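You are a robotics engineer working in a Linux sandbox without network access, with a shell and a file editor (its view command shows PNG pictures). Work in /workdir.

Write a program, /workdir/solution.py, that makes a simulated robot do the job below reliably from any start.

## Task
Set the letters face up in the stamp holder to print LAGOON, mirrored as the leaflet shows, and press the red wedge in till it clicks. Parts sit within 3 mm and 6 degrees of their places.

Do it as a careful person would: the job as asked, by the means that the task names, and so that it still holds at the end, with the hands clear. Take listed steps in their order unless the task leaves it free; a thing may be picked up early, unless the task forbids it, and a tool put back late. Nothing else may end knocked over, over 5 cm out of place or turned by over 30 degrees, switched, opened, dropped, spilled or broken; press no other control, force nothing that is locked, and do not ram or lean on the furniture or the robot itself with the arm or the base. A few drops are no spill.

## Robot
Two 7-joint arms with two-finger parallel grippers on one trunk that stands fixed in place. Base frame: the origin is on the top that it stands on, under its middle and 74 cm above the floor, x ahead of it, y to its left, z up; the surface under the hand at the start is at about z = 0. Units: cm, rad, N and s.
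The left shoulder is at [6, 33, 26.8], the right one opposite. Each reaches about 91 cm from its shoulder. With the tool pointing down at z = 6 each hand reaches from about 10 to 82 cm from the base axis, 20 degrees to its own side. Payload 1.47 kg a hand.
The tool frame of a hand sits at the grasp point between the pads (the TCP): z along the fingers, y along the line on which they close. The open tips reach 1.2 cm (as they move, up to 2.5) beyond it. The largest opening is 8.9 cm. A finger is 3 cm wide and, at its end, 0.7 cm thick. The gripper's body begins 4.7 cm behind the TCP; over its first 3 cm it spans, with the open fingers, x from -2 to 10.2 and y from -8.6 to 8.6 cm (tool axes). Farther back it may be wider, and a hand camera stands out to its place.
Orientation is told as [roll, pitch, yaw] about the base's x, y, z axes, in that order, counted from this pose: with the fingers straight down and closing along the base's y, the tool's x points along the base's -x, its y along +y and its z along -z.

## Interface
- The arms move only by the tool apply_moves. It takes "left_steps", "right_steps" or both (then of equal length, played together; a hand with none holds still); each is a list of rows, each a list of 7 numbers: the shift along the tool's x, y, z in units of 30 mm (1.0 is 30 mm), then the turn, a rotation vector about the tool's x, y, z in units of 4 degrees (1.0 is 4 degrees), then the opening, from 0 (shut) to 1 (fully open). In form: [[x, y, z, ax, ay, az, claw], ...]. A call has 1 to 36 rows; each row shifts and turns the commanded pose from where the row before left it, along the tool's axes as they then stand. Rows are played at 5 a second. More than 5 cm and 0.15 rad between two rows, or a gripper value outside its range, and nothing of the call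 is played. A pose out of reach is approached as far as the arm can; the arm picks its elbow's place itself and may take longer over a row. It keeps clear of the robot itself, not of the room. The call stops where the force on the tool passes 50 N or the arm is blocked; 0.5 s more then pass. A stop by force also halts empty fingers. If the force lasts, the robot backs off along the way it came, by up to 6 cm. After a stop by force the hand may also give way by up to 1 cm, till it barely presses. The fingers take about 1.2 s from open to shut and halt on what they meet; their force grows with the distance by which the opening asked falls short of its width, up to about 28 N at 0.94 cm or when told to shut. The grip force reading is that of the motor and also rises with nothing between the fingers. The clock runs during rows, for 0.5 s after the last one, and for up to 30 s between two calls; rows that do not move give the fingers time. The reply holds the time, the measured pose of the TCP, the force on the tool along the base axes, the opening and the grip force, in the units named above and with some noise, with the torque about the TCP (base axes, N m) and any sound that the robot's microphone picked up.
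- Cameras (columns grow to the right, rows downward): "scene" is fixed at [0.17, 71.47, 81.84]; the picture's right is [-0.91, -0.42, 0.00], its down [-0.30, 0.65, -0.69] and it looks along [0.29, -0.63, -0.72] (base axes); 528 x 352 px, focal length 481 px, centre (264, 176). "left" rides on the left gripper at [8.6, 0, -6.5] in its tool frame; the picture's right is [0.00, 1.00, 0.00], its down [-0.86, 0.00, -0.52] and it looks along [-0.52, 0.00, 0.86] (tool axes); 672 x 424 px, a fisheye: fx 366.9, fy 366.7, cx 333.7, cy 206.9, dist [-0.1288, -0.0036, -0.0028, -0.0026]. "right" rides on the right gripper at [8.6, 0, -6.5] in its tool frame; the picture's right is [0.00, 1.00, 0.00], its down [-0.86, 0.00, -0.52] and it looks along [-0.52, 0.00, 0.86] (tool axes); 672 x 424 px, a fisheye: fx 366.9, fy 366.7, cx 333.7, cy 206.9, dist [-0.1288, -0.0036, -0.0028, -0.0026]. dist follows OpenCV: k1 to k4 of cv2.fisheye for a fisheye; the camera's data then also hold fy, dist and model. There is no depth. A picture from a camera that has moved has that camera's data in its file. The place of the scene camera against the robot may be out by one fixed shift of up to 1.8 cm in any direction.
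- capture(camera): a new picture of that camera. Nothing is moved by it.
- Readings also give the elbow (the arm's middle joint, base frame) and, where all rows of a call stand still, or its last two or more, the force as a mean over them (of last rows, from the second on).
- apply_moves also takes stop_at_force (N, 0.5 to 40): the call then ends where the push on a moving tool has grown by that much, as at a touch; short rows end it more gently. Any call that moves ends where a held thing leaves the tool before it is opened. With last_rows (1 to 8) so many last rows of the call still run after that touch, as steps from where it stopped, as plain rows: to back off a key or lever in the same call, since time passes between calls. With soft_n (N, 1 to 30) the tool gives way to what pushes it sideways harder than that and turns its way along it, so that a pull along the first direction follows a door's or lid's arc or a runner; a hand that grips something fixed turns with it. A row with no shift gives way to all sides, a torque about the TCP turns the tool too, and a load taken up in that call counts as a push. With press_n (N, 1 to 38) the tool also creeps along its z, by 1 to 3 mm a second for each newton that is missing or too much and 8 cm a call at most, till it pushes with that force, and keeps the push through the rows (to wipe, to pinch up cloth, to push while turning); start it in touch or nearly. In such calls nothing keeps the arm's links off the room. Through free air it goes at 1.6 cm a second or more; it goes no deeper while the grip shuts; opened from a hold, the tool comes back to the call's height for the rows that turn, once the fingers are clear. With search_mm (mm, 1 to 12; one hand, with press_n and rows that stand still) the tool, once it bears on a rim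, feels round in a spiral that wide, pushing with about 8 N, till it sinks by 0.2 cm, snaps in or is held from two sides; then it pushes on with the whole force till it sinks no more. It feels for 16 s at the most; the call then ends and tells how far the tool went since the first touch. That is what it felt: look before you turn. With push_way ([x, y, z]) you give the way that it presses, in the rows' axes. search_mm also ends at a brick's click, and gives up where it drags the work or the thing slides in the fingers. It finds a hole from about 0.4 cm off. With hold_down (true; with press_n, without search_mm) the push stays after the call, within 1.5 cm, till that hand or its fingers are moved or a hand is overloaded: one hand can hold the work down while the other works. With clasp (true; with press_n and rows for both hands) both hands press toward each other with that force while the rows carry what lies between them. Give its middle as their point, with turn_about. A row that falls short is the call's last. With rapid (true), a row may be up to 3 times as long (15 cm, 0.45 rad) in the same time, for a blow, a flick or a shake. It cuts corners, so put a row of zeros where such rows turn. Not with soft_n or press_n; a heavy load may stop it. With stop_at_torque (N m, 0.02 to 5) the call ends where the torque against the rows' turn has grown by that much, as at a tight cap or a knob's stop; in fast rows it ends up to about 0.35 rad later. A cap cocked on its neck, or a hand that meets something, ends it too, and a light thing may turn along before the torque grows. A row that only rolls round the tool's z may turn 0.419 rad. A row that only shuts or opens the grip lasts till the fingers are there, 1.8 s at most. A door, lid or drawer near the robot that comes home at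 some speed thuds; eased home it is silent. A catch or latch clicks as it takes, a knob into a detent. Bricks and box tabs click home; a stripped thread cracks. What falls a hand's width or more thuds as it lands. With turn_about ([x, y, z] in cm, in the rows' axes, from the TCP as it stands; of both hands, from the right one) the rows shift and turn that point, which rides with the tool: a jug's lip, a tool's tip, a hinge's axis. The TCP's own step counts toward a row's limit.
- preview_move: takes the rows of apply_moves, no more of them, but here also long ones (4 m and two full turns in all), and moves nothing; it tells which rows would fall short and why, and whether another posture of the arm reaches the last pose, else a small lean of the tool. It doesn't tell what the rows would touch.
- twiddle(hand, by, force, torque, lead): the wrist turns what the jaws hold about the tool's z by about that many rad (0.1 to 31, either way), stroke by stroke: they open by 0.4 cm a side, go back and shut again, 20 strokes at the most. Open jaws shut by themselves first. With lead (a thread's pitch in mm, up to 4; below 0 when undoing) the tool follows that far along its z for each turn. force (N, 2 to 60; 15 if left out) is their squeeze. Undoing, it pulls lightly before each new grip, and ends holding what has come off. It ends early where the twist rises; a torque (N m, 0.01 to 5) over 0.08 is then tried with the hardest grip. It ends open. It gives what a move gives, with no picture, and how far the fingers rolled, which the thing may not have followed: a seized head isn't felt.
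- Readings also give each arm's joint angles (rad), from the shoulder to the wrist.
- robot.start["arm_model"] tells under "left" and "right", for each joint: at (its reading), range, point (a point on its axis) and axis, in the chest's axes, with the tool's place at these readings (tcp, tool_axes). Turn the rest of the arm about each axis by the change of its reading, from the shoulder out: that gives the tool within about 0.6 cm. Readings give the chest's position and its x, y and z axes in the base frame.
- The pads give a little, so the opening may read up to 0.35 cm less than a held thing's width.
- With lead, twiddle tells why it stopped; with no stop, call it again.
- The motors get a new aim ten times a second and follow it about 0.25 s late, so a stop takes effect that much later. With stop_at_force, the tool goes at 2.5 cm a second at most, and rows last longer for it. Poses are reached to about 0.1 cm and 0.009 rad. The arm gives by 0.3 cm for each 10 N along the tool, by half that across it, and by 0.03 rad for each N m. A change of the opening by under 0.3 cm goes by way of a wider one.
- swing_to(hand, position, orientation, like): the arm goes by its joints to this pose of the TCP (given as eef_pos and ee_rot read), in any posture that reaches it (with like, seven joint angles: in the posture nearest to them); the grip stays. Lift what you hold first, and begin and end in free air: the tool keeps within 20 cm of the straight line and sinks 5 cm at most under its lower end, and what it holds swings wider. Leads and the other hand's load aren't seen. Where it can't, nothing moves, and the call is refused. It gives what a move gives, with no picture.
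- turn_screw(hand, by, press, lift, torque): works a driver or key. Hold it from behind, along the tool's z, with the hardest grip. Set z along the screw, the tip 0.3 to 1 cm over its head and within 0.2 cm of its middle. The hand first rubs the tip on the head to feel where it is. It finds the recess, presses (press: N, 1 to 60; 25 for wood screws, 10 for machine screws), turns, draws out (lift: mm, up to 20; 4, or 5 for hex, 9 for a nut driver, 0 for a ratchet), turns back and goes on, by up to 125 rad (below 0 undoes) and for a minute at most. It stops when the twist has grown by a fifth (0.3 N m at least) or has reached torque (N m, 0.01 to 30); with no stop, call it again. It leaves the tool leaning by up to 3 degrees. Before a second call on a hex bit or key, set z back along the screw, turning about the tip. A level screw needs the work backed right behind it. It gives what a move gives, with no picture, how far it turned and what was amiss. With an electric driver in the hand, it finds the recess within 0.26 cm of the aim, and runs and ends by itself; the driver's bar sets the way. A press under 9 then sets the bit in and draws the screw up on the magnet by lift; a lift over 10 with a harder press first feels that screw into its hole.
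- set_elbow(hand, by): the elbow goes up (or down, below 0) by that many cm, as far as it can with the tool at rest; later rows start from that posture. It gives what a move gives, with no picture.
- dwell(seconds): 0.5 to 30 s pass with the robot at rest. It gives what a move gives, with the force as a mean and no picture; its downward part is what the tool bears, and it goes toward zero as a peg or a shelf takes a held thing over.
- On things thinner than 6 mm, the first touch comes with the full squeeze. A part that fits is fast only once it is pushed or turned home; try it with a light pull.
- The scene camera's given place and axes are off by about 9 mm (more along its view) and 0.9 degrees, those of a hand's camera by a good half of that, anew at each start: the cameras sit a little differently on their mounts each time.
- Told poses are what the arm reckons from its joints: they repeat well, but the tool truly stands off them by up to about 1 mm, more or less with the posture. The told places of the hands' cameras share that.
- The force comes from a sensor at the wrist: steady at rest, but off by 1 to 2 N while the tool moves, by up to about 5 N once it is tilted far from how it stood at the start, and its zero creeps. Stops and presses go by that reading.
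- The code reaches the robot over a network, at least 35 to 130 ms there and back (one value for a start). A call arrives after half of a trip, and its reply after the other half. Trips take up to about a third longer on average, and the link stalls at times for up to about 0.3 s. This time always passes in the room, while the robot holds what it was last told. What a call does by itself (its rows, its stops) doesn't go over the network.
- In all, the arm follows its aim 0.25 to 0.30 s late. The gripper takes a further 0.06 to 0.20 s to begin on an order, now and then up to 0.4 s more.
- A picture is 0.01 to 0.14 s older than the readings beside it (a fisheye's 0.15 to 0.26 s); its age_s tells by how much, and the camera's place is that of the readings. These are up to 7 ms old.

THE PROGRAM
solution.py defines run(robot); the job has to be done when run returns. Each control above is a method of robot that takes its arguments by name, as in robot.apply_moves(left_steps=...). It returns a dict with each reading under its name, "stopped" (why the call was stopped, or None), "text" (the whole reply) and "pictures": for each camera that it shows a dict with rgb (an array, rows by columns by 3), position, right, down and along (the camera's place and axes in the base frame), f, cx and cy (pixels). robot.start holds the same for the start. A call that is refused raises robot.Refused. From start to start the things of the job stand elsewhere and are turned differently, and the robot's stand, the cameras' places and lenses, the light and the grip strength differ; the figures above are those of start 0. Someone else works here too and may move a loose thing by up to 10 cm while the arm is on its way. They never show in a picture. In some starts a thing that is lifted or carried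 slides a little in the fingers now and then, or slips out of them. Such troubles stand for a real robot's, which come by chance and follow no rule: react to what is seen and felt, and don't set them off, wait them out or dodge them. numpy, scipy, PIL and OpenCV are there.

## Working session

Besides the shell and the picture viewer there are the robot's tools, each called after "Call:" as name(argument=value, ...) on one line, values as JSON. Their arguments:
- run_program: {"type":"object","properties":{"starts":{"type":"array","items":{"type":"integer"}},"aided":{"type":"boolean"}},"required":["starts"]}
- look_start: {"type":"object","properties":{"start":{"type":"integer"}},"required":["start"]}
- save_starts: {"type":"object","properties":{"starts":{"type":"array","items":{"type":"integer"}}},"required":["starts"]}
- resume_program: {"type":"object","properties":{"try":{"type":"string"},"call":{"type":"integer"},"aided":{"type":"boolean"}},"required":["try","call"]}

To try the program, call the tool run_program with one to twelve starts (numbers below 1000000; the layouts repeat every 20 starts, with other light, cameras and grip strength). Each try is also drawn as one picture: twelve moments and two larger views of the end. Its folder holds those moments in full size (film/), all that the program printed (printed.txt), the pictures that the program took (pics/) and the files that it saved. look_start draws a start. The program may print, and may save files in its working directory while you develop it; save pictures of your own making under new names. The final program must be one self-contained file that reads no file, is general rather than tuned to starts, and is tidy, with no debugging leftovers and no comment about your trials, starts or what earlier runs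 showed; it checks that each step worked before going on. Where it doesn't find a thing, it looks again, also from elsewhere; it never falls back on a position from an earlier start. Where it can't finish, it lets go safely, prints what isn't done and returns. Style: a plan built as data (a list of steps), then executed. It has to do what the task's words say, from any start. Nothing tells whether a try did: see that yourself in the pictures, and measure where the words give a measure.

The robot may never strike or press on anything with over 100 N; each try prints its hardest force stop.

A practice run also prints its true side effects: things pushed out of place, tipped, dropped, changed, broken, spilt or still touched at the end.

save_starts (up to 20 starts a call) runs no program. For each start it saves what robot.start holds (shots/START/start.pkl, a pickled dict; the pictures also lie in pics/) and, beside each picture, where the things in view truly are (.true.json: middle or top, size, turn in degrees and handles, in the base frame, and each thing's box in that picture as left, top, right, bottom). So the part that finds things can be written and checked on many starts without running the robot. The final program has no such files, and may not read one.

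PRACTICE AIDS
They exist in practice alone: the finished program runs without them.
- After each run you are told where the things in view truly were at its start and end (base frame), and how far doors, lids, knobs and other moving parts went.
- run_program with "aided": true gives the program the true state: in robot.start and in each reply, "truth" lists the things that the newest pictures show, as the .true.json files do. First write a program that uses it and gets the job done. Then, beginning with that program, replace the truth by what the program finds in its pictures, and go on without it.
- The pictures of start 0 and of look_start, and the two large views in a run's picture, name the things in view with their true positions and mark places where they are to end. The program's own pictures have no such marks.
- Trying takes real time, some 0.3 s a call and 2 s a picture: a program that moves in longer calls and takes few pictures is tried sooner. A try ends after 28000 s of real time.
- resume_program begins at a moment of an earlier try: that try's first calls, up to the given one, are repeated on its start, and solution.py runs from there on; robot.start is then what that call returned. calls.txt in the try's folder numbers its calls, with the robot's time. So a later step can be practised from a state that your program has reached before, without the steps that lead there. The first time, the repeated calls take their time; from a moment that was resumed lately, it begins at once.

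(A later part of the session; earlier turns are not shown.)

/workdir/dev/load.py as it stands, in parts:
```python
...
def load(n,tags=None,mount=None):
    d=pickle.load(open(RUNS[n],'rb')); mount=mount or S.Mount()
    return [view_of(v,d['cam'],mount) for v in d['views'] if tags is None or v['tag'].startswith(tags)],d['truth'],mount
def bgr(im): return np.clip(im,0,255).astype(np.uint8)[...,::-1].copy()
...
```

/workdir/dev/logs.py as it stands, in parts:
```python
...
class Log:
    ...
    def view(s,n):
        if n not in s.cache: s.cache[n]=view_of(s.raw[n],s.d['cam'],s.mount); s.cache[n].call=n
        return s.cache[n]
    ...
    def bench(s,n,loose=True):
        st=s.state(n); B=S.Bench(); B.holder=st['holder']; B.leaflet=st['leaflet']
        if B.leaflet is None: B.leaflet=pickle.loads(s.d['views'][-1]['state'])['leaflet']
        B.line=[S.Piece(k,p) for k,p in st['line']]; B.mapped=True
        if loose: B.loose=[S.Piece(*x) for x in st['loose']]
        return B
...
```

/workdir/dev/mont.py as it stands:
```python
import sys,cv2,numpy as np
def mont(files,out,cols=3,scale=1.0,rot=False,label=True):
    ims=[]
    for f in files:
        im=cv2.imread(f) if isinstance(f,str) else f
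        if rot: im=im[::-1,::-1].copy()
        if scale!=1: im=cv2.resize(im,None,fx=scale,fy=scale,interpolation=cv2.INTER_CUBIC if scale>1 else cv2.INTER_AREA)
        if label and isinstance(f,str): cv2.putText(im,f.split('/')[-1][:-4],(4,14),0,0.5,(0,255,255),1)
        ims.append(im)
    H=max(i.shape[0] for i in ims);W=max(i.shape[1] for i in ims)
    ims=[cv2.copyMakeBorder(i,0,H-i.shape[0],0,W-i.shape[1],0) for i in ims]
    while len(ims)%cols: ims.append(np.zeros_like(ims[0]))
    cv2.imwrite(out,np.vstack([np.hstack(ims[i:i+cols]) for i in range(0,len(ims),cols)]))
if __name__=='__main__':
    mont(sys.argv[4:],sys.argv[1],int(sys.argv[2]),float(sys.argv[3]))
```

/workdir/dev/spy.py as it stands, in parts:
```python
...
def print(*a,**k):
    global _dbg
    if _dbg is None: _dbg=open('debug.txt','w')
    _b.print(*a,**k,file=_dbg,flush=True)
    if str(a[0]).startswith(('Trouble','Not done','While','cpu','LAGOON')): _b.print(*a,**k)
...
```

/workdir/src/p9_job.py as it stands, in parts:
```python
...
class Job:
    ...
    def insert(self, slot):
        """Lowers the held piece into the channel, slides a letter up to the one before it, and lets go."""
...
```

```bash
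cd /workdir && cat src/p5_pieces.py src/p6_bench.py
```

```text
# ------------------------------------------------------------------ the pieces

def block_edges(size, chamfer=(0.0, 0.0)):
    """The edges of a block about its middle, with a chamfer (inward, upward) round its foot."""
    half, (inward, upward), edges = np.array(size) / 2, chamfer, []
    head, knee, foot = half, half * [1, 1, -1] + upward * Z, half * [1, 1, -1] - inward * (X + Y)
    for sign, (out, along) in itertools.product((-1, 1), ((X, Y), (Y, X))):
        slope = sign * out * upward - inward * Z if upward else -Z
        rings = [(head, [sign * out, Z]), (knee, [sign * out, slope])] + [(foot, [slope, -Z])] * bool(upward)
        for corner, ways in rings:
            middle, run = corner * (sign * out + Z), (corner - 0.12) * along
            edges.append((middle - run, middle + run, ways))
    for x, y in itertools.product((-1, 1), repeat=2):
        edges.append((head * [x, y, 1] - 0.12 * Z, knee * [x, y, 1], [x * X, y * Y]))
        if upward:
            edges.append((knee * [x, y, 1], foot * [x, y, 1], [x * upward * X - inward * Z, y * upward * Y - inward * Z]))
    return edges


class Shape:
    """What one kind of piece looks like."""

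    def __init__(self, kind):
        self.kind = kind
        if kind == WEDGE:
            self.size = np.array(WEDGE_SIZE)
            self.outline = Outline(block_edges(self.size, WEDGE_CHAMFER), step=0.22)
            return
        self.size = np.array([LETTER_WIDTHS[kind], LETTER_DEPTH, LETTER_HEIGHT])
        self.face = (LETTER_HEIGHT / 2 + 0.04) * Z
        paths = [np.c_[np.array(path) * [self.size[0] / 2 - 0.36, 1.01], np.zeros(len(path))] + self.face
                 for path in STROKES[kind]]
        self.strokes = [(a, b, [Z]) for path in paths for a, b in zip(path, path[1:])]
        self.outline = Outline(block_edges(self.size, LETTER_CHAMFER), self.strokes, step=0.25)

    @lru_cache
    def pattern(self, step, margin):
        """The face with a margin round it, in two layers: lightness and pinkness."""
        points = sheet_points(frame(self.face), *(self.size[:2] / 2 + margin), step)
        ink = np.min([np.linalg.norm(points - a - np.clip((points - a) @ (b - a) / ((b - a) @ (b - a)), 0, 1)[..., None] * (b - a),
                                     axis=-1) for a, b, _ in self.strokes], 0)
        plate = np.clip(0.5 + (self.size[:2] / 2 - 0.02 - np.abs(points[..., :2])).min(-1) / 0.15, 0, 1)
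        ink = np.clip(0.5 + (STROKE_WIDTH / 2 + 0.02 - ink) / 0.15, 0, 1)
        return np.float32(np.dstack([0.3 * plate - 1.2 * ink, 0.8 * plate - 0.2 * ink]))


SHAPES = {kind: Shape(kind) for kind in [*LETTER_WIDTHS, WEDGE]}
CUBE_TURNS = Rotation.create_group("O").as_matrix()


@dataclass(eq=False)
class Piece:
    """A piece and its pose. Unless it is sure, its kind and its face's side are a guess."""
    kind: str
    pose: np.ndarray
    sure: bool = True

    @property
    def size(self):
        return SHAPES[self.kind].size

    @property
    def centre(self):
        return self.pose[:3, 3]

    @property
    def box(self):
        return Box(self.pose, self.size)

    @property
    def level(self):
        return np.abs(self.pose[2, :3]).max() > np.cos(np.radians(3))

    @property
    def upright(self):
        return self.level and self.pose[2, 2] > 0.9

    @property
    def tips_to_go(self):
        """How many quarter turns bring its face up."""
        return round(np.arccos(np.clip(self.pose[2, 2], -1, 1)) / (np.pi / 2))


def quarter_turns(pose):
    return [pose @ flat(0, 0, quarter * np.pi / 2) for quarter in range(4)]


def same_looks(kind):
    """The turns about its face's axis that leave a piece looking the same."""
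    return quarter_turns(np.eye(4))[::2 if kind in ("O", "N", WEDGE) else 4]


def pinkness(tone):
    return tone[..., 1] - 0.75 * tone[..., 2]


def masked_blur(image, mask, sigma):
    def blur(layers):
        small = cv2.resize(np.float32(layers), None, fx=0.25, fy=0.25, interpolation=cv2.INTER_AREA)
        return cv2.resize(cv2.GaussianBlur(small, (0, 0), sigma / 4), mask.shape[::-1])
    return blur(image * mask[..., None]) / (blur(mask)[..., None] + 1e-4)


def odd_places(views, holder, screens, step=0.25):
    """Places where something of a piece's size differs from the board and the table, the most marked first."""
    level = BOARD_SIZE[2]
    local, sheet = (sheet_points(shifted(pose, level * Z), 50, 30, step) for pose in (np.eye(4), holder))
    outside = (np.abs(local[..., :2]) - BOARD_SIZE[:2] / 2).max(-1)
    on_board, board = outside < 0, Box(shifted(holder, level / 2 * Z), BOARD_SIZE)
    total = weight = 0
    for view in views:
        tone, height = view.tones_at(sheet), view.eye[2]
        below = view.eye + (sheet - view.eye) * height / (height - level)
        seen = view.shows(sheet, screens) & np.where(on_board, outside < -0.25, board.distance(below) > 0.3) & (np.abs(outside) > 0.25)
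        warm = (tone[..., 1] + tone[..., 2] > 0.2) & (tone[..., 0] > 3.3)
        odd = np.zeros(seen.shape, np.float32)
        for _ in range(2):
            grounds = [masked_blur(tone, seen & warm & side & (odd < 0.7), 2.5 / step) for side in (on_board, ~on_board)]
            change = tone - np.where(on_board[..., None], *grounds)
            change = np.maximum(change / [0.25, 0.09, 0.22], change * [-1, 0, 0])
            odd = np.float32(np.minimum(np.linalg.norm(change, axis=-1), 1) * warm)
        lifted = np.where(on_board[..., None], view.eye + (sheet - view.eye) * (height - level) / (height - level - 1.4), sheet)
        cells = (carry(inverse(holder), lifted)[..., :2] - local[0, 0, :2]) / step
        trust = view.read(np.float32(seen), cells) * np.maximum(view.scale(sheet) * unit(view.eye - sheet)[..., 2] - 4, 0) ** 2
        total, weight = total + trust * view.read(odd, cells) ** 2, weight + trust
    total, weight = (cv2.GaussianBlur(np.float32(layer), (0, 0), 0.6 / step) for layer in (total, weight))
    marks = cv2.GaussianBlur(total / (weight + 2), (0, 0), 0.5 / step)
    peaks = (marks == cv2.dilate(marks, np.ones((11, 11), np.uint8))) & (marks > 0.15)
    order = np.argsort(-marks[peaks])
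    return list(zip(sheet[peaks][order] * [1, 1, 0] + 1.9 * Z, marks[peaks][order]))


def best_views(views, point, count, way=Z, blockers=()):
    """The pictures that show a patch at a point, facing that way, at the largest size."""
    patch = point + 1.2 * CORNERS
    worth = [view.scale(point) * (unit(view.eye - point) @ way) * view.shows(patch).all() * view.shows(point[None], blockers)[0]
             for view in views]
    return [views[i] for i in np.argsort(worth)[::-1][:count] if worth[i] > max(2.5, 0.5 * max(worth))]


def is_red(views, point):
    return np.mean([np.mean(view.tones_at(point + grid(*[(-0.6, 0, 0.6)] * 3))[:, 1] > 0.55) for view in views]) > 0.35


def likeness(kind, pose, views, blockers=()):
    """How well the face of a letter at this pose shows that letter: 1 at best, 0 where it doesn't show."""
    shape, step, scores, weights = SHAPES[kind], 0.08, [0.0], [4.0]
    face = pose @ frame(shape.face)
    pattern = shape.pattern(step, -0.08)[..., 0].copy()
    points = sheet_points(face, *((np.array(pattern.shape[::-1]) - 1) / 2 + 2) * step, step)
    for view in views:
        size = view.scale(face[:3, 3]) * (unit(view.eye - face[:3, 3]) @ face[:3, 2])
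        if size > 2.5 and view.shows(points[::4, ::4], blockers).mean() > 0.8:
            scores.append(cv2.matchTemplate(view.tones_at(points)[..., 0].copy(), pattern, cv2.TM_CCOEFF_NORMED).max())
            weights.append(size ** 3)
    return float(np.average(scores, weights=weights))


def name_letter(poses, views, blockers, least=0.62):
    """The letter that reads best at any of these poses; it is sure where its likeness is over the least."""
    score, kind, index = max((likeness(kind, pose, views, blockers), kind, index)
                             for kind in LETTER_WIDTHS for index, pose in enumerate(poses))
    return Piece(kind, poses[index], score > least)


def read_upright(views, place, bench, least=0.86, reach=1.3):
    """The letter that stands face up near a place, or None."""
    blockers, step, found = bench.blockers(place), 0.1, []
    views = best_views(views, place, 3, Z, blockers)
    weights = [view.scale(place) ** 2 for view in views]
    for floor, yaw in itertools.product(bench.floors(place, reach + 0.5) if views else (), np.radians(np.arange(0, 360, 7.5))):
        sheet = flat(place[0], place[1], yaw, floor + LETTER_HEIGHT + 0.04)
        points = sheet_points(sheet, 1.7 + reach, 1.7 + reach, step)
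        picture = np.average([view.tones_at(points) @ [[1, 0], [0, 3], [0, -2.25]] for view in views], 0, weights)
        for kind in LETTER_WIDTHS:
            scores = cv2.matchTemplate(np.float32(picture), SHAPES[kind].pattern(step, 0.3), cv2.TM_CCOEFF_NORMED)
            _, top, _, cell = cv2.minMaxLoc(scores)
            offset = (np.array(cell) - (np.array(scores.shape[::-1]) - 1) / 2) * step
            pose = sheet @ frame(np.r_[offset, 0] - SHAPES[kind].face)
            if top > 0.55 and floor in bench.floors(pose[:3, 3], 0.5):
                found.append((top, kind, pose))
    if not found:
        return None
    _, kind, pose = max(found, key=lambda match: match[0])
    pose = fit_outline(SHAPES[kind].outline, pose, views, LEVEL, (0.15, 0.1), blockers).pose
    piece = name_letter(quarter_turns(pose), views, blockers, least)
    return piece if piece.sure else None


def block_turns():
    """Every way in which a block can lie, at steps of about 12 degrees, those on a side among them."""
    ups = [unit(np.array([np.cos(a) * np.cos(e), np.sin(a) * np.cos(e), np.sin(e)]))
           for e in np.radians(np.linspace(-90, 90, 15)) for a in np.radians(np.linspace(0, 90, 1 + round(7 * np.cos(e))))]
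    tips = [Rotation.align_vectors([Z], [up])[0].as_matrix() for up in ups]
    return np.array([turn(yaw * Z) @ tip for tip in tips for yaw in np.radians(np.arange(0, 360, 12))])


BLOCK_TURNS = block_turns()


def search_block(size, views, place, count=5):
    """The poses near a place at which a block's edges, whichever way it lies, best meet the pictures' edges."""
    step, half, reach = 0.14, 19, 16
    outline = Outline(block_edges(size), step=0.45)
    points, along, way, other_way = (part @ BLOCK_TURNS.swapaxes(1, 2)
                                     for part in (outline.points, outline.along, outline.way, outline.other_way))
    offsets, scores = grid(*[np.arange(-n, n + 1) * 0.2 for n in (7, 7, 6)]), 0
    for view in views:
        distance, sight = np.linalg.norm(view.eye - place), unit(view.eye - place)
        side = unit(np.cross(view.pose[:3, 1], sight))
        axes = np.c_[side, np.cross(sight, side), sight]
        fine = sheet_points(frame(place, axes), *[(half + reach) * step] * 2, step / 2)
        tone = cv2.GaussianBlur(view.tones_at(fine) * np.float32([1, 2.5, 1.5]), (0, 0), 0.6)
        slope = np.gradient(tone, axis=1) + 1j * np.gradient(tone, axis=0)
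        slope *= cv2.erode(np.uint8(view.shows(fine)), np.ones((3, 3), np.uint8))[..., None]
        grain = np.sum(slope ** 2, -1) / (cv2.GaussianBlur(np.sum(np.abs(slope) ** 2, -1), (0, 0), 2.0) + 0.02 ** 2)
        grain = np.stack([cv2.GaussianBlur(np.float32(part), (0, 0), 1.3)[::2, ::2] for part in (grain.real, grain.imag)])
        windows = sliding_window_view(grain, (2 * reach + 1,) * 2, (1, 2)).reshape(2 * (2 * half + 1) ** 2, -1)

        def flatten(spots):
            local = spots @ axes
            return local[..., :2] * (distance / (distance - local[..., 2:])) / step

        cells, run = flatten(points), (flatten(points + 0.01 * along) - flatten(points)) @ [100 * step, 100j * step]
        rays = unit(sight * distance - points)
        turns, shown = np.nonzero(np.maximum(np.sum(rays * way, -1), np.sum(rays * other_way, -1)) > 0.1)
        cells, run = np.clip(np.rint(cells[turns, shown]).astype(int) + half, 0, 2 * half) @ [1, 2 * half + 1], run[turns, shown]
        wanted = -run ** 2 / (np.abs(run) + 1e-9)
        table = csr_matrix((np.float32(np.r_[wanted.real, wanted.imag]), (np.r_[turns, turns], np.r_[cells, cells + len(windows) // 2])),
                           (len(BLOCK_TURNS), len(windows)))
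        shifts = np.clip(np.rint(flatten(offsets)).astype(int) + reach, 0, 2 * reach) @ [1, 2 * reach + 1]
        scores = scores + (table @ windows)[:, shifts] - np.float32(0.15 * np.bincount(turns, np.abs(run)))[:, None]
    poses, tops = frame(place + offsets[scores.argmax(1)], BLOCK_TURNS), scores.max(1)
    picked = []
    for pose in poses[np.argsort(-tops)[:60]]:
        if all(np.abs(np.sum(pose[:3, :3] * other[:3, :3], 0)).min() < 0.94 for other in picked):
            picked.append(pose)
    return picked[:count]


def face_evidence(block, views, blockers):
    """Above 0 where the pictures show pink at a block's +z side and that side's rim, below where they show wood."""
    half, pose = block.size / 2, block.pose
    spots = [((x * half[0], y * half[1], half[2]), Z) for x, y in grid((-0.85, 0, 0.85), (-0.88, 0.88))]
    spots += [(half * (out + Z + run * np.cross(out, Z)) - 0.06 * Z, out) for out in (X, -X, Y, -Y) for run in (-0.5, 0, 0.5)]
    points, ways = np.array(spots).swapaxes(0, 1)
    points, ways, total = carry(pose, points), ways @ pose[:3, :3].T, 0.0
    for view in views:
        facing = np.maximum(np.sum(unit(view.eye - points) * ways, 1) - 0.15, 0) * view.shows(points, blockers) * (points[:, 2] > 0.4)
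        total += facing @ np.clip(pinkness(view.tones_at(points)) - 0.02, -0.1, 0.1)
    return total


def settled(piece, views, bench):
    """A piece drawn to the pictures' edges and laid level where it rests on a floor, with the fit's support."""
    outline, blockers = SHAPES[piece.kind].outline, bench.blockers(piece.centre)
    fit = fit_outline(outline, piece.pose, views, LOOSE, (0.2, 0.12, 0.1), blockers)
    axis = np.abs(fit.pose[2, :3]).argmax()
    up = fit.pose[:3, axis] * np.sign(fit.pose[2, axis])
    rise = min((floor + piece.size[axis] / 2 - fit.pose[2, 3] for floor in bench.floors(piece.centre, 0.5)), key=abs)
    if up[2] > np.cos(np.radians(12)) and abs(rise) < 0.45:
        level = fit_outline(outline, moved(fit.pose, np.r_[rise * Z, np.cross(up, Z)]), views, LEVEL, (0.15, 0.1), blockers)
        if level.support > fit.support - 0.1:
            fit = level
    return Piece(piece.kind, fit.pose, piece.sure), fit.support


def read_block(views, places, kinds, bench):
    """The piece of one of these kinds near any of these places, however it lies; None where there is none."""
    fits = []
    for place, size in itertools.product(places, {tuple(SHAPES[kind].size) for kind in kinds}):
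        outline, blockers = Outline(block_edges(size), step=0.25), bench.blockers(place)
        fits += [(fit_outline(outline, pose, views, LOOSE, (0.3, 0.2, 0.1), blockers), size)
                 for pose in search_block(size, views, place) if bench.is_vacant(pose[:3, 3])]
    if not fits:
        return None
    fit, size = max(fits, key=lambda pair: pair[0].support)
    blocks = [Box(fit.pose @ frame(axes=axes), np.abs(axes.T @ size)) for axes in CUBE_TURNS]
    if size == WEDGE_SIZE:
        options = [Piece(WEDGE, block.pose) for block in blocks if np.allclose(block.size, size)]
    else:
        blockers = bench.blockers(fit.pose[:3, 3])
        poses = [block.pose @ frame((block.size[2] - LETTER_HEIGHT) / 2 * Z) for block in blocks]
        options = [name_letter(poses, views, blockers)]
        if not options[0].sure:
            evidence = np.array([face_evidence(block, views, blockers) for block in blocks])
            options = [Piece(kind, pose, False) for pose, pink in zip(poses, evidence) for kind in kinds
                       if pink > evidence.max() - 0.5]
    piece, support = max((settled(option, views, bench) for option in options), key=lambda pair: pair[1])
    return piece if support > 0.56 else None


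# ------------------------------------------------------------------ what is known of the table

ORDER = [*WORD, WEDGE]
TABLE = span((-100, -200, -10), (200, 200, 0))


def slot_pose(slot):
    """Where a piece belongs, in the holder's axes: the letters close up to the teal stop, the wedge amid the rest."""
    size = SHAPES[ORDER[slot]].size
    start = CHANNEL[0] - sum(LETTER_WIDTHS[letter] for letter in WORD[:slot])
    middle = (start - CHANNEL[0]) / 2 if ORDER[slot] == WEDGE else start - size[0] / 2
    return frame((middle, 0, CHANNEL_FLOOR + size[2] / 2))


class Bench:
    """The holder and the leaflet, the pieces that are set and loose, and places with something not yet read."""

    def __init__(self):
        self.holder = None
        self.leaflet = None
        self.mapped = False
        self.line, self.loose, self.unread = [], [], []

    def leaflet_boxes(self):
        """Until the leaflet has been seen, all that lies beyond the board counts as leaflet."""
        half, foot = LEAFLET_SIZE[0] / 2 + 0.3, self.leaflet
        if foot is None:
            half, foot = 40, self.holder @ frame(BOARD_SIZE[1] / 2 * Y)
        return [span((-half, -0.2, -1), (half, 19, 28.5), leaflet_front(foot)), span((-half, 0, 0), (half, 20, 3), foot)]

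    def holder_boxes(self):
        """The cleats with the holder's foot, and its walls."""
        walls = [span(side * np.r_[CHANNEL * along - HOLDER_OUTSIDE * (1 - along), 0], np.r_[side * HOLDER_OUTSIDE, RAIL_TOP], self.holder)
                 for side in (-1, 1) for along in np.eye(2)]
        return [span((-9.5, -3.0, 0), (9.5, 3.0, 2.2), self.holder),
                span(np.r_[-HOLDER_OUTSIDE, 0], np.r_[HOLDER_OUTSIDE, CHANNEL_FLOOR], self.holder), *walls]

    def wall_boxes(self):
        """The table stands in a corner: the arm keeps out of what lies behind the leaflet and far past the teal end."""
        return [span((WALL_FREE[0], -200, 0), (200, 200, 200), self.holder), span((-200, WALL_FREE[1], 0), (200, 200, 200), self.holder)]

    def obstacles(self, but=None):
        if self.holder is None:
            return [TABLE, span((20, -200, 0), (200, 200, LEAFLET_SIZE[2]))]
        if not self.mapped:
            return [Box(shifted(TABLE.pose, 6 * Z), TABLE.size), *self.leaflet_boxes(), *self.wall_boxes()]
        return [TABLE, Box(shifted(self.holder, BOARD_SIZE[2] / 2 * Z), BOARD_SIZE), *self.holder_boxes(),
                *self.leaflet_boxes(), *self.wall_boxes(), *(piece.box for piece in self.line + self.loose if piece is not but),
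                *(Box(frame(place), np.array([4.0, 4.0, 4.2])) for place in self.unread)]

    def known(self):
        """All that is accounted for, with a margin."""
        boxes = [*self.holder_boxes(), *(piece.box for piece in self.line + self.loose)]
        return self.leaflet_boxes() + [Box(box.pose, box.size + 0.5) for box in boxes]

    def enter(self, piece, place=None):
        """Notes what has been read at a place, unless it is a piece that is known already."""
        self.unread = [other for other in self.unread if place is None or not np.allclose(other, place)]
        if piece is not None and self.is_vacant(piece.centre):
            self.loose.append(piece)

    def blockers(self, place):
        """What may hide a piece at a place."""
        board = Box(shifted(self.holder, BOARD_SIZE[2] / 2 * Z), BOARD_SIZE - 0.1)
        near = [box for box in self.holder_boxes() if box.distance(place) < 5]
        near += [piece.box for piece in self.line + self.loose if 1.3 < np.linalg.norm(piece.centre - place) < 7]
        return [board, self.leaflet_boxes()[0], *near]

    def floors(self, point, reach):
        """The heights of the level surfaces within reach of a point."""
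        x, y, _ = np.abs(spot(inverse(self.holder), point))
        off_board, off_channel = (max(x - half[0], y - half[1]) for half in (BOARD_SIZE / 2, CHANNEL))
        levels = [(0.0, off_board > -reach), (BOARD_SIZE[2], off_board < reach and off_channel > -reach),
                  (CHANNEL_FLOOR, off_channel < reach - 1.0)]
        return [level for level, is_near in levels if is_near] or [CHANNEL_FLOOR]

    def is_vacant(self, point, margin=0.3):
        """Whether a further piece could have its middle at a point."""
        solids = [TABLE, *self.holder_boxes(), *self.leaflet_boxes(), *(piece.box for piece in self.line + self.loose)]
        return all(box.distance(point) > margin for box in solids)

    def is_on_holder(self, piece):
        return bool((np.abs(spot(inverse(self.holder), piece.centre)[:2]) < HOLDER_OUTSIDE + 0.8).all())

    def missing(self):
        """The kinds that the job needs more of than are known."""
        return list((Counter(ORDER) - Counter(piece.kind for piece in self.line + self.loose)).elements())

    def free_spots(self, but=None):
        """Points on the board with room all round, to put a piece down at."""
        spots = carry(self.holder, grid(np.arange(-28, 29, 2), np.arange(-10, 11, 2), [BOARD_SIZE[2]]))
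        others = [*self.holder_boxes(), *(piece.box for piece in self.loose if piece is not but),
                  *(Box(frame(place), np.full(3, 3.0)) for place in self.unread)]
        return spots[np.min([box.distance(spots) for box in others], 0) > 4.4]
```

```bash
cd /workdir && cat dev/spy.py dev/logs.py dev/odd.py dev/build.sh; ls runs
```

```text
# ===== development only
import pickle, time as _time
VERBOSE=False
import builtins as _b
_dbg=None
def print(*a,**k):
    global _dbg
    if _dbg is None: _dbg=open('debug.txt','w')
    _b.print(*a,**k,file=_dbg,flush=True)
    if str(a[0]).startswith(('Trouble','Not done','While','cpu','LAGOON')): _b.print(*a,**k)
class Spy:
    def __init__(s,r): s.r=r; s.truth=None; s.n=0; s.t=0; s.last=None
    def __getattr__(s,k):
        v=getattr(s.r,k)
        if k in ('apply_moves','swing_to','dwell','capture'):
            def f(**kw):
                try: rep=v(**kw)
                except s.r.Refused as e:
                    print('   [%d] REFUSED'%s.n,k,str(e)[:60],np.array(kw.get('position',0)),np.array(kw.get('like',0))); _calls.append((s.n,k,kw,'refused',s.last and {a:b for a,b in s.last.items() if a!='pictures'})); raise
                s.n+=1; _calls.append((s.n,k,kw,None,{a:b for a,b in rep.items() if a!='pictures'}))
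                if 'truth' in rep and k=='capture': s.truth=rep['truth']
                if k!='capture':
                    s.t=rep['time']; s.last=rep
                    heard=[l for l in rep['text'].splitlines() if l.startswith('heard')]
                    if rep['stopped'] or heard or 'out of reach' in rep['text']:
                        print('   [%d] t%.0f'%(s.n,s.t),k,(rep['stopped'] or '')[:60],heard,'pos',rep['right_eef_pos'],'F',rep['right_wrist_force'],'gap',rep['right_finger_gap'],'SHORT'*('out of reach' in rep['text']))
                return rep
            return f
        return v
np.set_printoptions(precision=2,suppress=True,linewidth=200)
_run=run; _log=[]; _calls=[]; _reads=[]
def _wrap(cls,name,after):
    old=getattr(cls,name)
    def new(self,*a,**k):
        r=old(self,*a,**k); after(self,r,*a,**k); return r
    setattr(cls,name,new)
def _d(p): return '%s%s %s tilt%.0f yaw%.0f'%(p.kind,'' if p.sure else '?',p.centre,np.degrees(np.arccos(np.clip(p.pose[2,2],-1,1))),np.degrees(heading(p.pose))) if p else None
def run(robot):
    spy=Spy(robot); fits=[]
    global fit_outline
    _fo=fit_outline
    def fit_outline(*a,**k):
        f=_fo(*a,**k); fits.append(f.support); return f
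    def pic(self,v):
        v.call=spy.n
        _log.append(dict(tag=str(spy.n),rgb=v.rgb.astype(np.uint8),told=v.told,tool=v.tool,gap=v.gap,q=self.q,truth=spy.truth,state=pickle.dumps(dict(holder=self.bench.holder,leaflet=self.bench.leaflet,change=self.mount.change,cast=self.mount.cast,line=[(p.kind,p.pose) for p in self.bench.line],loose=[(p.kind,p.pose,p.sure) for p in self.bench.loose],load=None if self.load is None else (self.load.pose,self.load.size)))))
    _wrap(Hand,'picture',pic)
    def mark(name,what):
        old=globals()[name]
        def new(views,place,*a,**k):
            r=old(views,place,*a,**k); _reads.append((name,[v.call for v in views],place,what(a),None if r is None or name=='odd_places' else (r.kind,r.pose,r.sure),spy.n)); return r
        globals()[name]=new
    mark('read_upright',lambda a:None); mark('read_block',lambda a:a[0]); mark('odd_places',lambda a:None)
    def near(p):
        T=[t for t in spy.truth or [] if 'block' in t['name'] or 'wedge' in t['name']]
        if not T: return ''
        t=min(T,key=lambda t:np.linalg.norm(p-t['centre'])); return 'true %s %s tilt%s yaw%s'%(t['name'][7:12],t['centre'],t['tilt'],t['yaw'])
    _wrap(Bench,'enter',lambda s,r,p,place=None: print('   [%d] enter'%spy.n,_d(p),'at',place,'sup %.2f'%(fits[-1] if fits else 0)))
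    _wrap(Job,'look_again',lambda s,r,p: print('   [%d] again'%spy.n,r,_d(p),'sup %.2f'%fits[-1],near(p.centre)))
    _wrap(Job,'pick',lambda s,r,p,g: print('   [%d] t%.0f picked'%(spy.n,spy.t),r,'gap',s.hand.gap,'w',g.width,'hold %.1f'%g.hold))
    _mh=Job.measure_held
    def mh(s,v):
        b=s.held.pose; k=len(fits)
        try: _mh(s,v)
        finally:
            if s.held: print('   [%d] held'%spy.n,s.held.kind,'shift',(s.held.pose-b)[:3,3],'turn',np.degrees(turn_vector(s.held.pose[:3,:3]@b[:3,:3].T)),'sup %.2f first %.2f'%(max(fits[k:]),fits[k]),near((v.tool@s.held.pose)[:3,3]),(v.tool@s.held.pose)[:3,3])
    Job.measure_held=mh
    def sh(s,r,v):
        if s.held: print('   [%d] holder'%spy.n,(inverse(s.bench.holder)@r)[:2,3],'%.2f deg'%np.degrees(heading(r)-heading(s.bench.holder)),'sup %.2f'%fits[-1])
    _wrap(Job,'sight_holder',sh)
    _wrap(Job,'read_slot',lambda s,r,k,v: print('   [%d] slot'%spy.n,k,None if r is None else ((inverse(s.bench.holder@slot_pose(k))@r.pose)[:2,3],round(np.degrees(heading(r.pose)-heading(s.bench.holder)),1)),'sup %.2f %.2f'%tuple(fits[-2:])))
    if VERBOSE: _wrap(Hand,'line',lambda s,r,p,*a,**k: print('      line to',p[:3,3],'miss',(s.pose-p)[:3,3],np.degrees(turn_vector(s.pose[:3,:3]@p[:3,:3].T))))
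    t0=_time.process_time()
    try: _run(spy)
    finally:
        print('cpu %.0f calls %d time %.0f'%(_time.process_time()-t0,spy.n,spy.t))
        c=robot.start['pictures']['right']
        pickle.dump(dict(views=_log,calls=_calls,reads=_reads,cam={k:c[k] for k in ('f','fy','cx','cy','dist')}),open('log.pkl','wb'))
import sys; sys.path.insert(0,'/workdir/dev')
from load import *
import S as _S
class Log:
    def __init__(s,folder):
        s.folder=folder; s.d=pickle.load(open(folder+'/log.pkl','rb')); s.raw={int(v['tag']):v for v in s.d['views']}; s.cache={}
        last=pickle.loads(s.d['views'][-1]['state']); s.mount=S.Mount(); s.mount.change=last['change']; s.mount.cast=last['cast']
        s.reads=s.d.get('reads',[]); s.calls=s.d['calls']
    def view(s,n):
        if n not in s.cache: s.cache[n]=view_of(s.raw[n],s.d['cam'],s.mount); s.cache[n].call=n
        return s.cache[n]
    def state(s,n): return pickle.loads(s.raw[n]['state'])
    def bench(s,n,loose=True):
        st=s.state(n); B=S.Bench(); B.holder=st['holder']; B.leaflet=st['leaflet']
        if B.leaflet is None: B.leaflet=pickle.loads(s.d['views'][-1]['state'])['leaflet']
        B.line=[S.Piece(k,p) for k,p in st['line']]; B.mapped=True
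        if loose: B.loose=[S.Piece(*x) for x in st['loose']]
        return B
    def truth_near(s,calls,p):
        T=[t for n in calls for t in (s.raw[n]['truth'] or []) if 'block' in t['name'] or 'wedge' in t['name']]
        return min(T,key=lambda t:np.linalg.norm((np.array(t['centre'])-p)[:2])) if T else None
def overlay(v,pc,label='',size=110,zoom=3):
    p=v.pixels(pc.centre); im=cv2.resize(cv2.getRectSubPix(bgr(v.rgb),(size,size),tuple(map(float,p))),None,fx=zoom,fy=zoom,interpolation=cv2.INTER_CUBIC)
    px,al,sh=S.SHAPES[pc.kind].outline.project(v,pc.pose)
    for q in px[sh]: cv2.circle(im,tuple(np.int32((q-p+size/2)*zoom)),1,(255,255,0),-1)
    cv2.putText(im,label,(4,16),0,.5,(0,255,255),1); return im
def tile(ims,cols,out):
    ims=list(ims); 
    while len(ims)%cols: ims.append(np.zeros_like(ims[0]))
    cv2.imwrite(out,np.vstack([np.hstack(ims[i:i+cols]) for i in range(0,len(ims),cols)]))
def tn(t): return '%s tilt%s'%(t['name'][7:12],t['tilt']) if t else None
import sys,re,glob
import numpy as np
for f in sys.argv[1:]:
    print('==',f); last=None
    for l in open(f+'/debug.txt'):
        l=l.rstrip().replace('np.float64','').replace('apply_moves stopped in row','row').replace('(right hand): ','').replace('the force on the tool change','force').replace('array','')
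        show=False; sups=[float(x) for x in re.findall(r'sup (\d\.\d\d)',l)]
        if l.startswith(('Trouble','While','Not','cpu')) or 'REFUSED' in l or 'SHORT' in l or 'left the tool' in l or 'None' in l.replace('at None','') or 'False' in l or '? [' in l: show=True
        elif ' held ' in l:
            a=[np.array(x.split(),float) for x in re.findall(r'\[([-\d\. ]+)\]',l)[1:3]]
            show=np.abs(a[0]).max()>0.22 or np.abs(a[1]).max()>3 or sups[0]<0.6 or last=='held'
            last='held'
        elif 'picked' in l: last=None
        elif 'again' in l: show=sups[0]<0.6
        elif ' holder ' in l and sups: show=sups[0]<0.55
        elif ' slot ' in l: show=min(map(float,l.split()[-2:]))<0.55
        elif 'heard' in l: show=True
        elif 'stopped' in l or 'row' in l:
            m=re.search(r'F \[(.*?)\]',l); show='force' not in l or np.abs(np.array(m.group(1).split(','),float)).max()>3
        if show: print(l[:165])
#!/bin/bash
cd /workdir
if [ "$1" = final ]; then cat src/p*.py > solution.py; else cat src/p*.py dev/spy.py > solution.py; fi
python3 -c "import solution" && rm -rf __pycache__ && wc -l solution.py
002_start9
003_start3
004_start14
005_start12
006_start12
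007_start12
008_start12
009_start9
010_start1
010_start11
010_start13
010_start14
010_start17
010_start18
010_start19
010_start3
010_start5
010_start6
010_start7
010_start8
011_start0
012_start0
013_start0
013_start7
014_start0
015_start0
016_start0
016_start1
016_start2
016_start3
016_start4
016_start5
016_start6
016_start7
016_start8
016_start9
017_start10
017_start11
017_start12
017_start13
017_start14
017_start15
017_start16
017_start17
017_start18
017_start19
017_start26
017_start28
018_start10
018_start14
019_start10
019_start3
020_start0
020_start1
020_start2
020_start4
020_start5
020_start6
021_start6
021_start7
021_start8
021_start9
```

```bash
cd /workdir && sed -n '/\[9[0-9]\]/,/\[11[0-9]\]/p' runs/021_start6/debug.txt | head -20; python3 - <<'E'
import pickle
d=pickle.load(open('runs/021_start6/log.pkl','rb'))
for c in d['calls']:
    if 97<=c[0]<=107:
        r=c[4]; print(c[0],c[1],{k:(v if k not in('right_steps',) else (len(v),v[-1][-1])) for k,v in c[2].items() if k not in ('like','orientation')},c[3], r.get('time'), r.get('right_eef_pos'), r.get('right_finger_gap'), r.get('right_gripper_force'), r.get('stopped'))
        T=[t for t in r.get('truth',[]) if 'block' in t['name'] and ' L' in t['name']]
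        print('    ',[(t['name'],t['centre'],t['yaw']) for t in T])
E
tail -20 runs/021_start8/debug.txt
```

```text
   [95] enter wedge [ 37.98 -18.13   2.3 ] tilt0 yaw-91 at [ 38.04 -18.17   1.9 ] sup 0.86
Done: find the pieces
   [100] again True L [25.36 -3.38  2.37] tilt0 yaw-159 sup 0.89 true l blo [25.4, -3.4, 2.4] tilt0 yaw-160.0
Trouble at 'set the L (piece 1)': the fingers did not close on the L
   [131] enter C [ 28.84 -36.93   2.38] tilt0 yaw-90 at None sup 0.91
   [131] enter O [29.58  2.73  2.38] tilt0 yaw-36 at None sup 0.88
   [131] enter M [24.29  5.55  2.37] tilt0 yaw-90 at None sup 0.95
   [131] enter N [ 31.33 -27.65   2.38] tilt0 yaw-171 at None sup 0.86
   [131] enter G [ 22.59 -19.02   2.37] tilt0 yaw7 at None sup 0.96
   [131] enter None at None sup 0.96
   [131] enter E [34.3  14.04  2.38] tilt0 yaw-90 at None sup 0.83
   [131] enter None at None sup 0.51
   [131] enter None at None sup 0.52
   [131] enter L [21.53 -8.31  2.38] tilt0 yaw-140 at None sup 0.84
   [131] enter None at None sup 0.84
   [150] enter A [ 32.38 -45.58   1.05] tilt90 yaw-115 at [ 32.36 -45.68   1.9 ] sup 0.75
   [169] enter wedge [ 37.97 -18.13   2.3 ] tilt0 yaw89 at [ 38.04 -18.17   1.9 ] sup 0.87
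   [187] enter O [ 17.1  -31.09   1.69] tilt31 yaw-104 at [ 16.82 -31.47   1.9 ] sup 0.83
Done: find the pieces
   [191] again True L [21.52 -8.33  2.37] tilt0 yaw-140 sup 0.91 true l blo [21.5, -8.3, 2.4] tilt0 yaw-140.0
97 swing_to {'hand': 'right', 'position': [32.01614464357705, -3.172351212920259, 19.827616690492874]} None 144.7 [31.99, -3.17, 19.9] 3.89 0.1 None
     []
98 swing_to {'hand': 'right', 'position': [26.016164303682835, -3.1877109291587984, 9.827616690492874]} None 146.0 [25.97, -3.19, 9.79] 3.84 0.0 None
     []
99 dwell {'seconds': 0.5} None 147.1 [26.0, -3.17, 9.83] 3.89 0.1 None
     []
100 capture {'camera': 'right'} None None None None None None
     []
101 apply_moves {'right_steps': (1, 0.43918918918918914)} None 148.3 [25.99, -3.17, 7.8] 3.84 0.0 None
     []
102 apply_moves {'right_steps': (6, 0.43918918918918914), 'stop_at_force': 6} None 150.2 [25.96, -3.19, 4.84] 3.84 0.0 None
     []
103 apply_moves {'right_steps': (2, 0.0)} None 151.8 [25.96, -3.19, 4.84] 0.0 22.8 None
     []
104 apply_moves {'right_steps': (2, 0.43918918918918914)} None 153.5 [25.96, -3.19, 4.84] 3.89 0.0 None
     []
105 apply_moves {'right_steps': (3, 0.43918918918918914)} None 154.8 [25.94, -3.2, 12.1] 3.89 0.0 None
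     []
106 apply_moves {'right_steps': (2, 1.0)} None 156.6 [25.94, -3.2, 12.06] 8.88 0.1 None
     []
107 swing_to {'hand': 'right', 'position': [29.001321408456462, -9.32724900031575, 20.0]} None 158.2 [29.01, -9.38, 19.99] 8.88 0.2 None
     []
   [397] t563 apply_moves stopped in row 17 (right hand): the force on the tool change [] pos [31.89, -4.85, 7.82] F [-0.3, -0.2, 0.9] gap 0.0 
Done: press the wedge till it clicks
   [403] slot 0 (array([0.  , 0.03]), np.float64(-0.0)) sup 0.93 0.86
   [403] slot 1 (array([ 0., -0.]), np.float64(-0.1)) sup 0.93 0.91
   [403] slot 2 (array([-0.01,  0.04]), np.float64(-0.6)) sup 0.93 0.97
   [403] slot 3 (array([-0.01, -0.01]), np.float64(-0.7)) sup 0.93 0.94
   [403] slot 4 (array([ 0.01, -0.01]), np.float64(-0.1)) sup 0.93 0.94
   [403] slot 5 (array([0.  , 0.04]), np.float64(0.2)) sup 0.93 0.95
   [403] slot 6 None sup 0.93 0.44
   [406] slot 0 (array([0.  , 0.03]), np.float64(-0.0)) sup 0.93 0.86
   [406] slot 1 (array([ 0., -0.]), np.float64(-0.1)) sup 0.93 0.91
   [406] slot 2 (array([-0.01,  0.04]), np.float64(-0.6)) sup 0.93 0.97
   [406] slot 3 (array([-0.01, -0.01]), np.float64(-0.7)) sup 0.93 0.94
   [406] slot 4 (array([ 0.01, -0.01]), np.float64(-0.1)) sup 0.93 0.94
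   [406] slot 5 (array([0.  , 0.04]), np.float64(0.2)) sup 0.93 0.95
   [406] slot 6 None sup 0.93 0.44
   [406] slot 6 (array([-0.09, -0.  ]), np.float64(-0.5)) sup 0.95 0.98
Done: check the stamp and take the hand away
LAGOON is set and the wedge has clicked.
cpu 35 calls 407 time 575
```

```bash
cd /workdir && cat dev/load.py | head -40; cat > /tmp/a.py <<'E'
import sys; sys.path.insert(0,'/workdir/dev')
from logs import *
L=Log('runs/021_start8')
ims=[]
for n in (403,406):
    v=L.view(n); B=L.bench(n)
    ims.append(bgr(v.rgb).astype(np.uint8))
cv2.imwrite('m.png',np.hstack(ims))
E
python3 /tmp/a.py
```

```text
import sys,pickle,glob,types,os,time
import numpy as np, cv2
sys.path.insert(0,'/workdir/dev')
from mont import mont
S=types.ModuleType('S'); sys.modules['S']=S
for f in sorted(glob.glob('/workdir/src/p*.py')):
    exec(compile(open(f).read(),f,'exec'),S.__dict__)
np.set_printoptions(precision=3,suppress=True,linewidth=200)
RUNS={int(p.split('start')[1].split('/')[0]):p for p in sorted(glob.glob('/workdir/runs/01[0-2]_start*/data.pkl'))}
def view_of(v,cam,mount):
    T=v['told']; pic=dict(rgb=v['rgb'],position=T[:3,3],right=T[:3,0],down=T[:3,1],along=T[:3,2],**cam)
    w=S.View(pic,mount,v['tool'],T,v['gap']); w.tag=v['tag']; w.truth=v.get('truth'); w.q=v.get('q'); return w
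def load(n,tags=None,mount=None):
    d=pickle.load(open(RUNS[n],'rb')); mount=mount or S.Mount()
    return [view_of(v,d['cam'],mount) for v in d['views'] if tags is None or v['tag'].startswith(tags)],d['truth'],mount
def bgr(im): return np.clip(im,0,255).astype(np.uint8)[...,::-1].copy()
def th(T,name): return [t for t in T if name in t['name']]
def pose_of(t): return S.flat(*t['centre'][:2],np.radians(t['yaw']))
def loadc(n,tags=None):
    H,F,ch,cast=pickle.load(open('/workdir/dev/cal.pkl','rb'))[n]; m=S.Mount(); m.change=ch; m.cast=cast
    vs,T,m=load(n,tags,m); return vs,T,H,F
```

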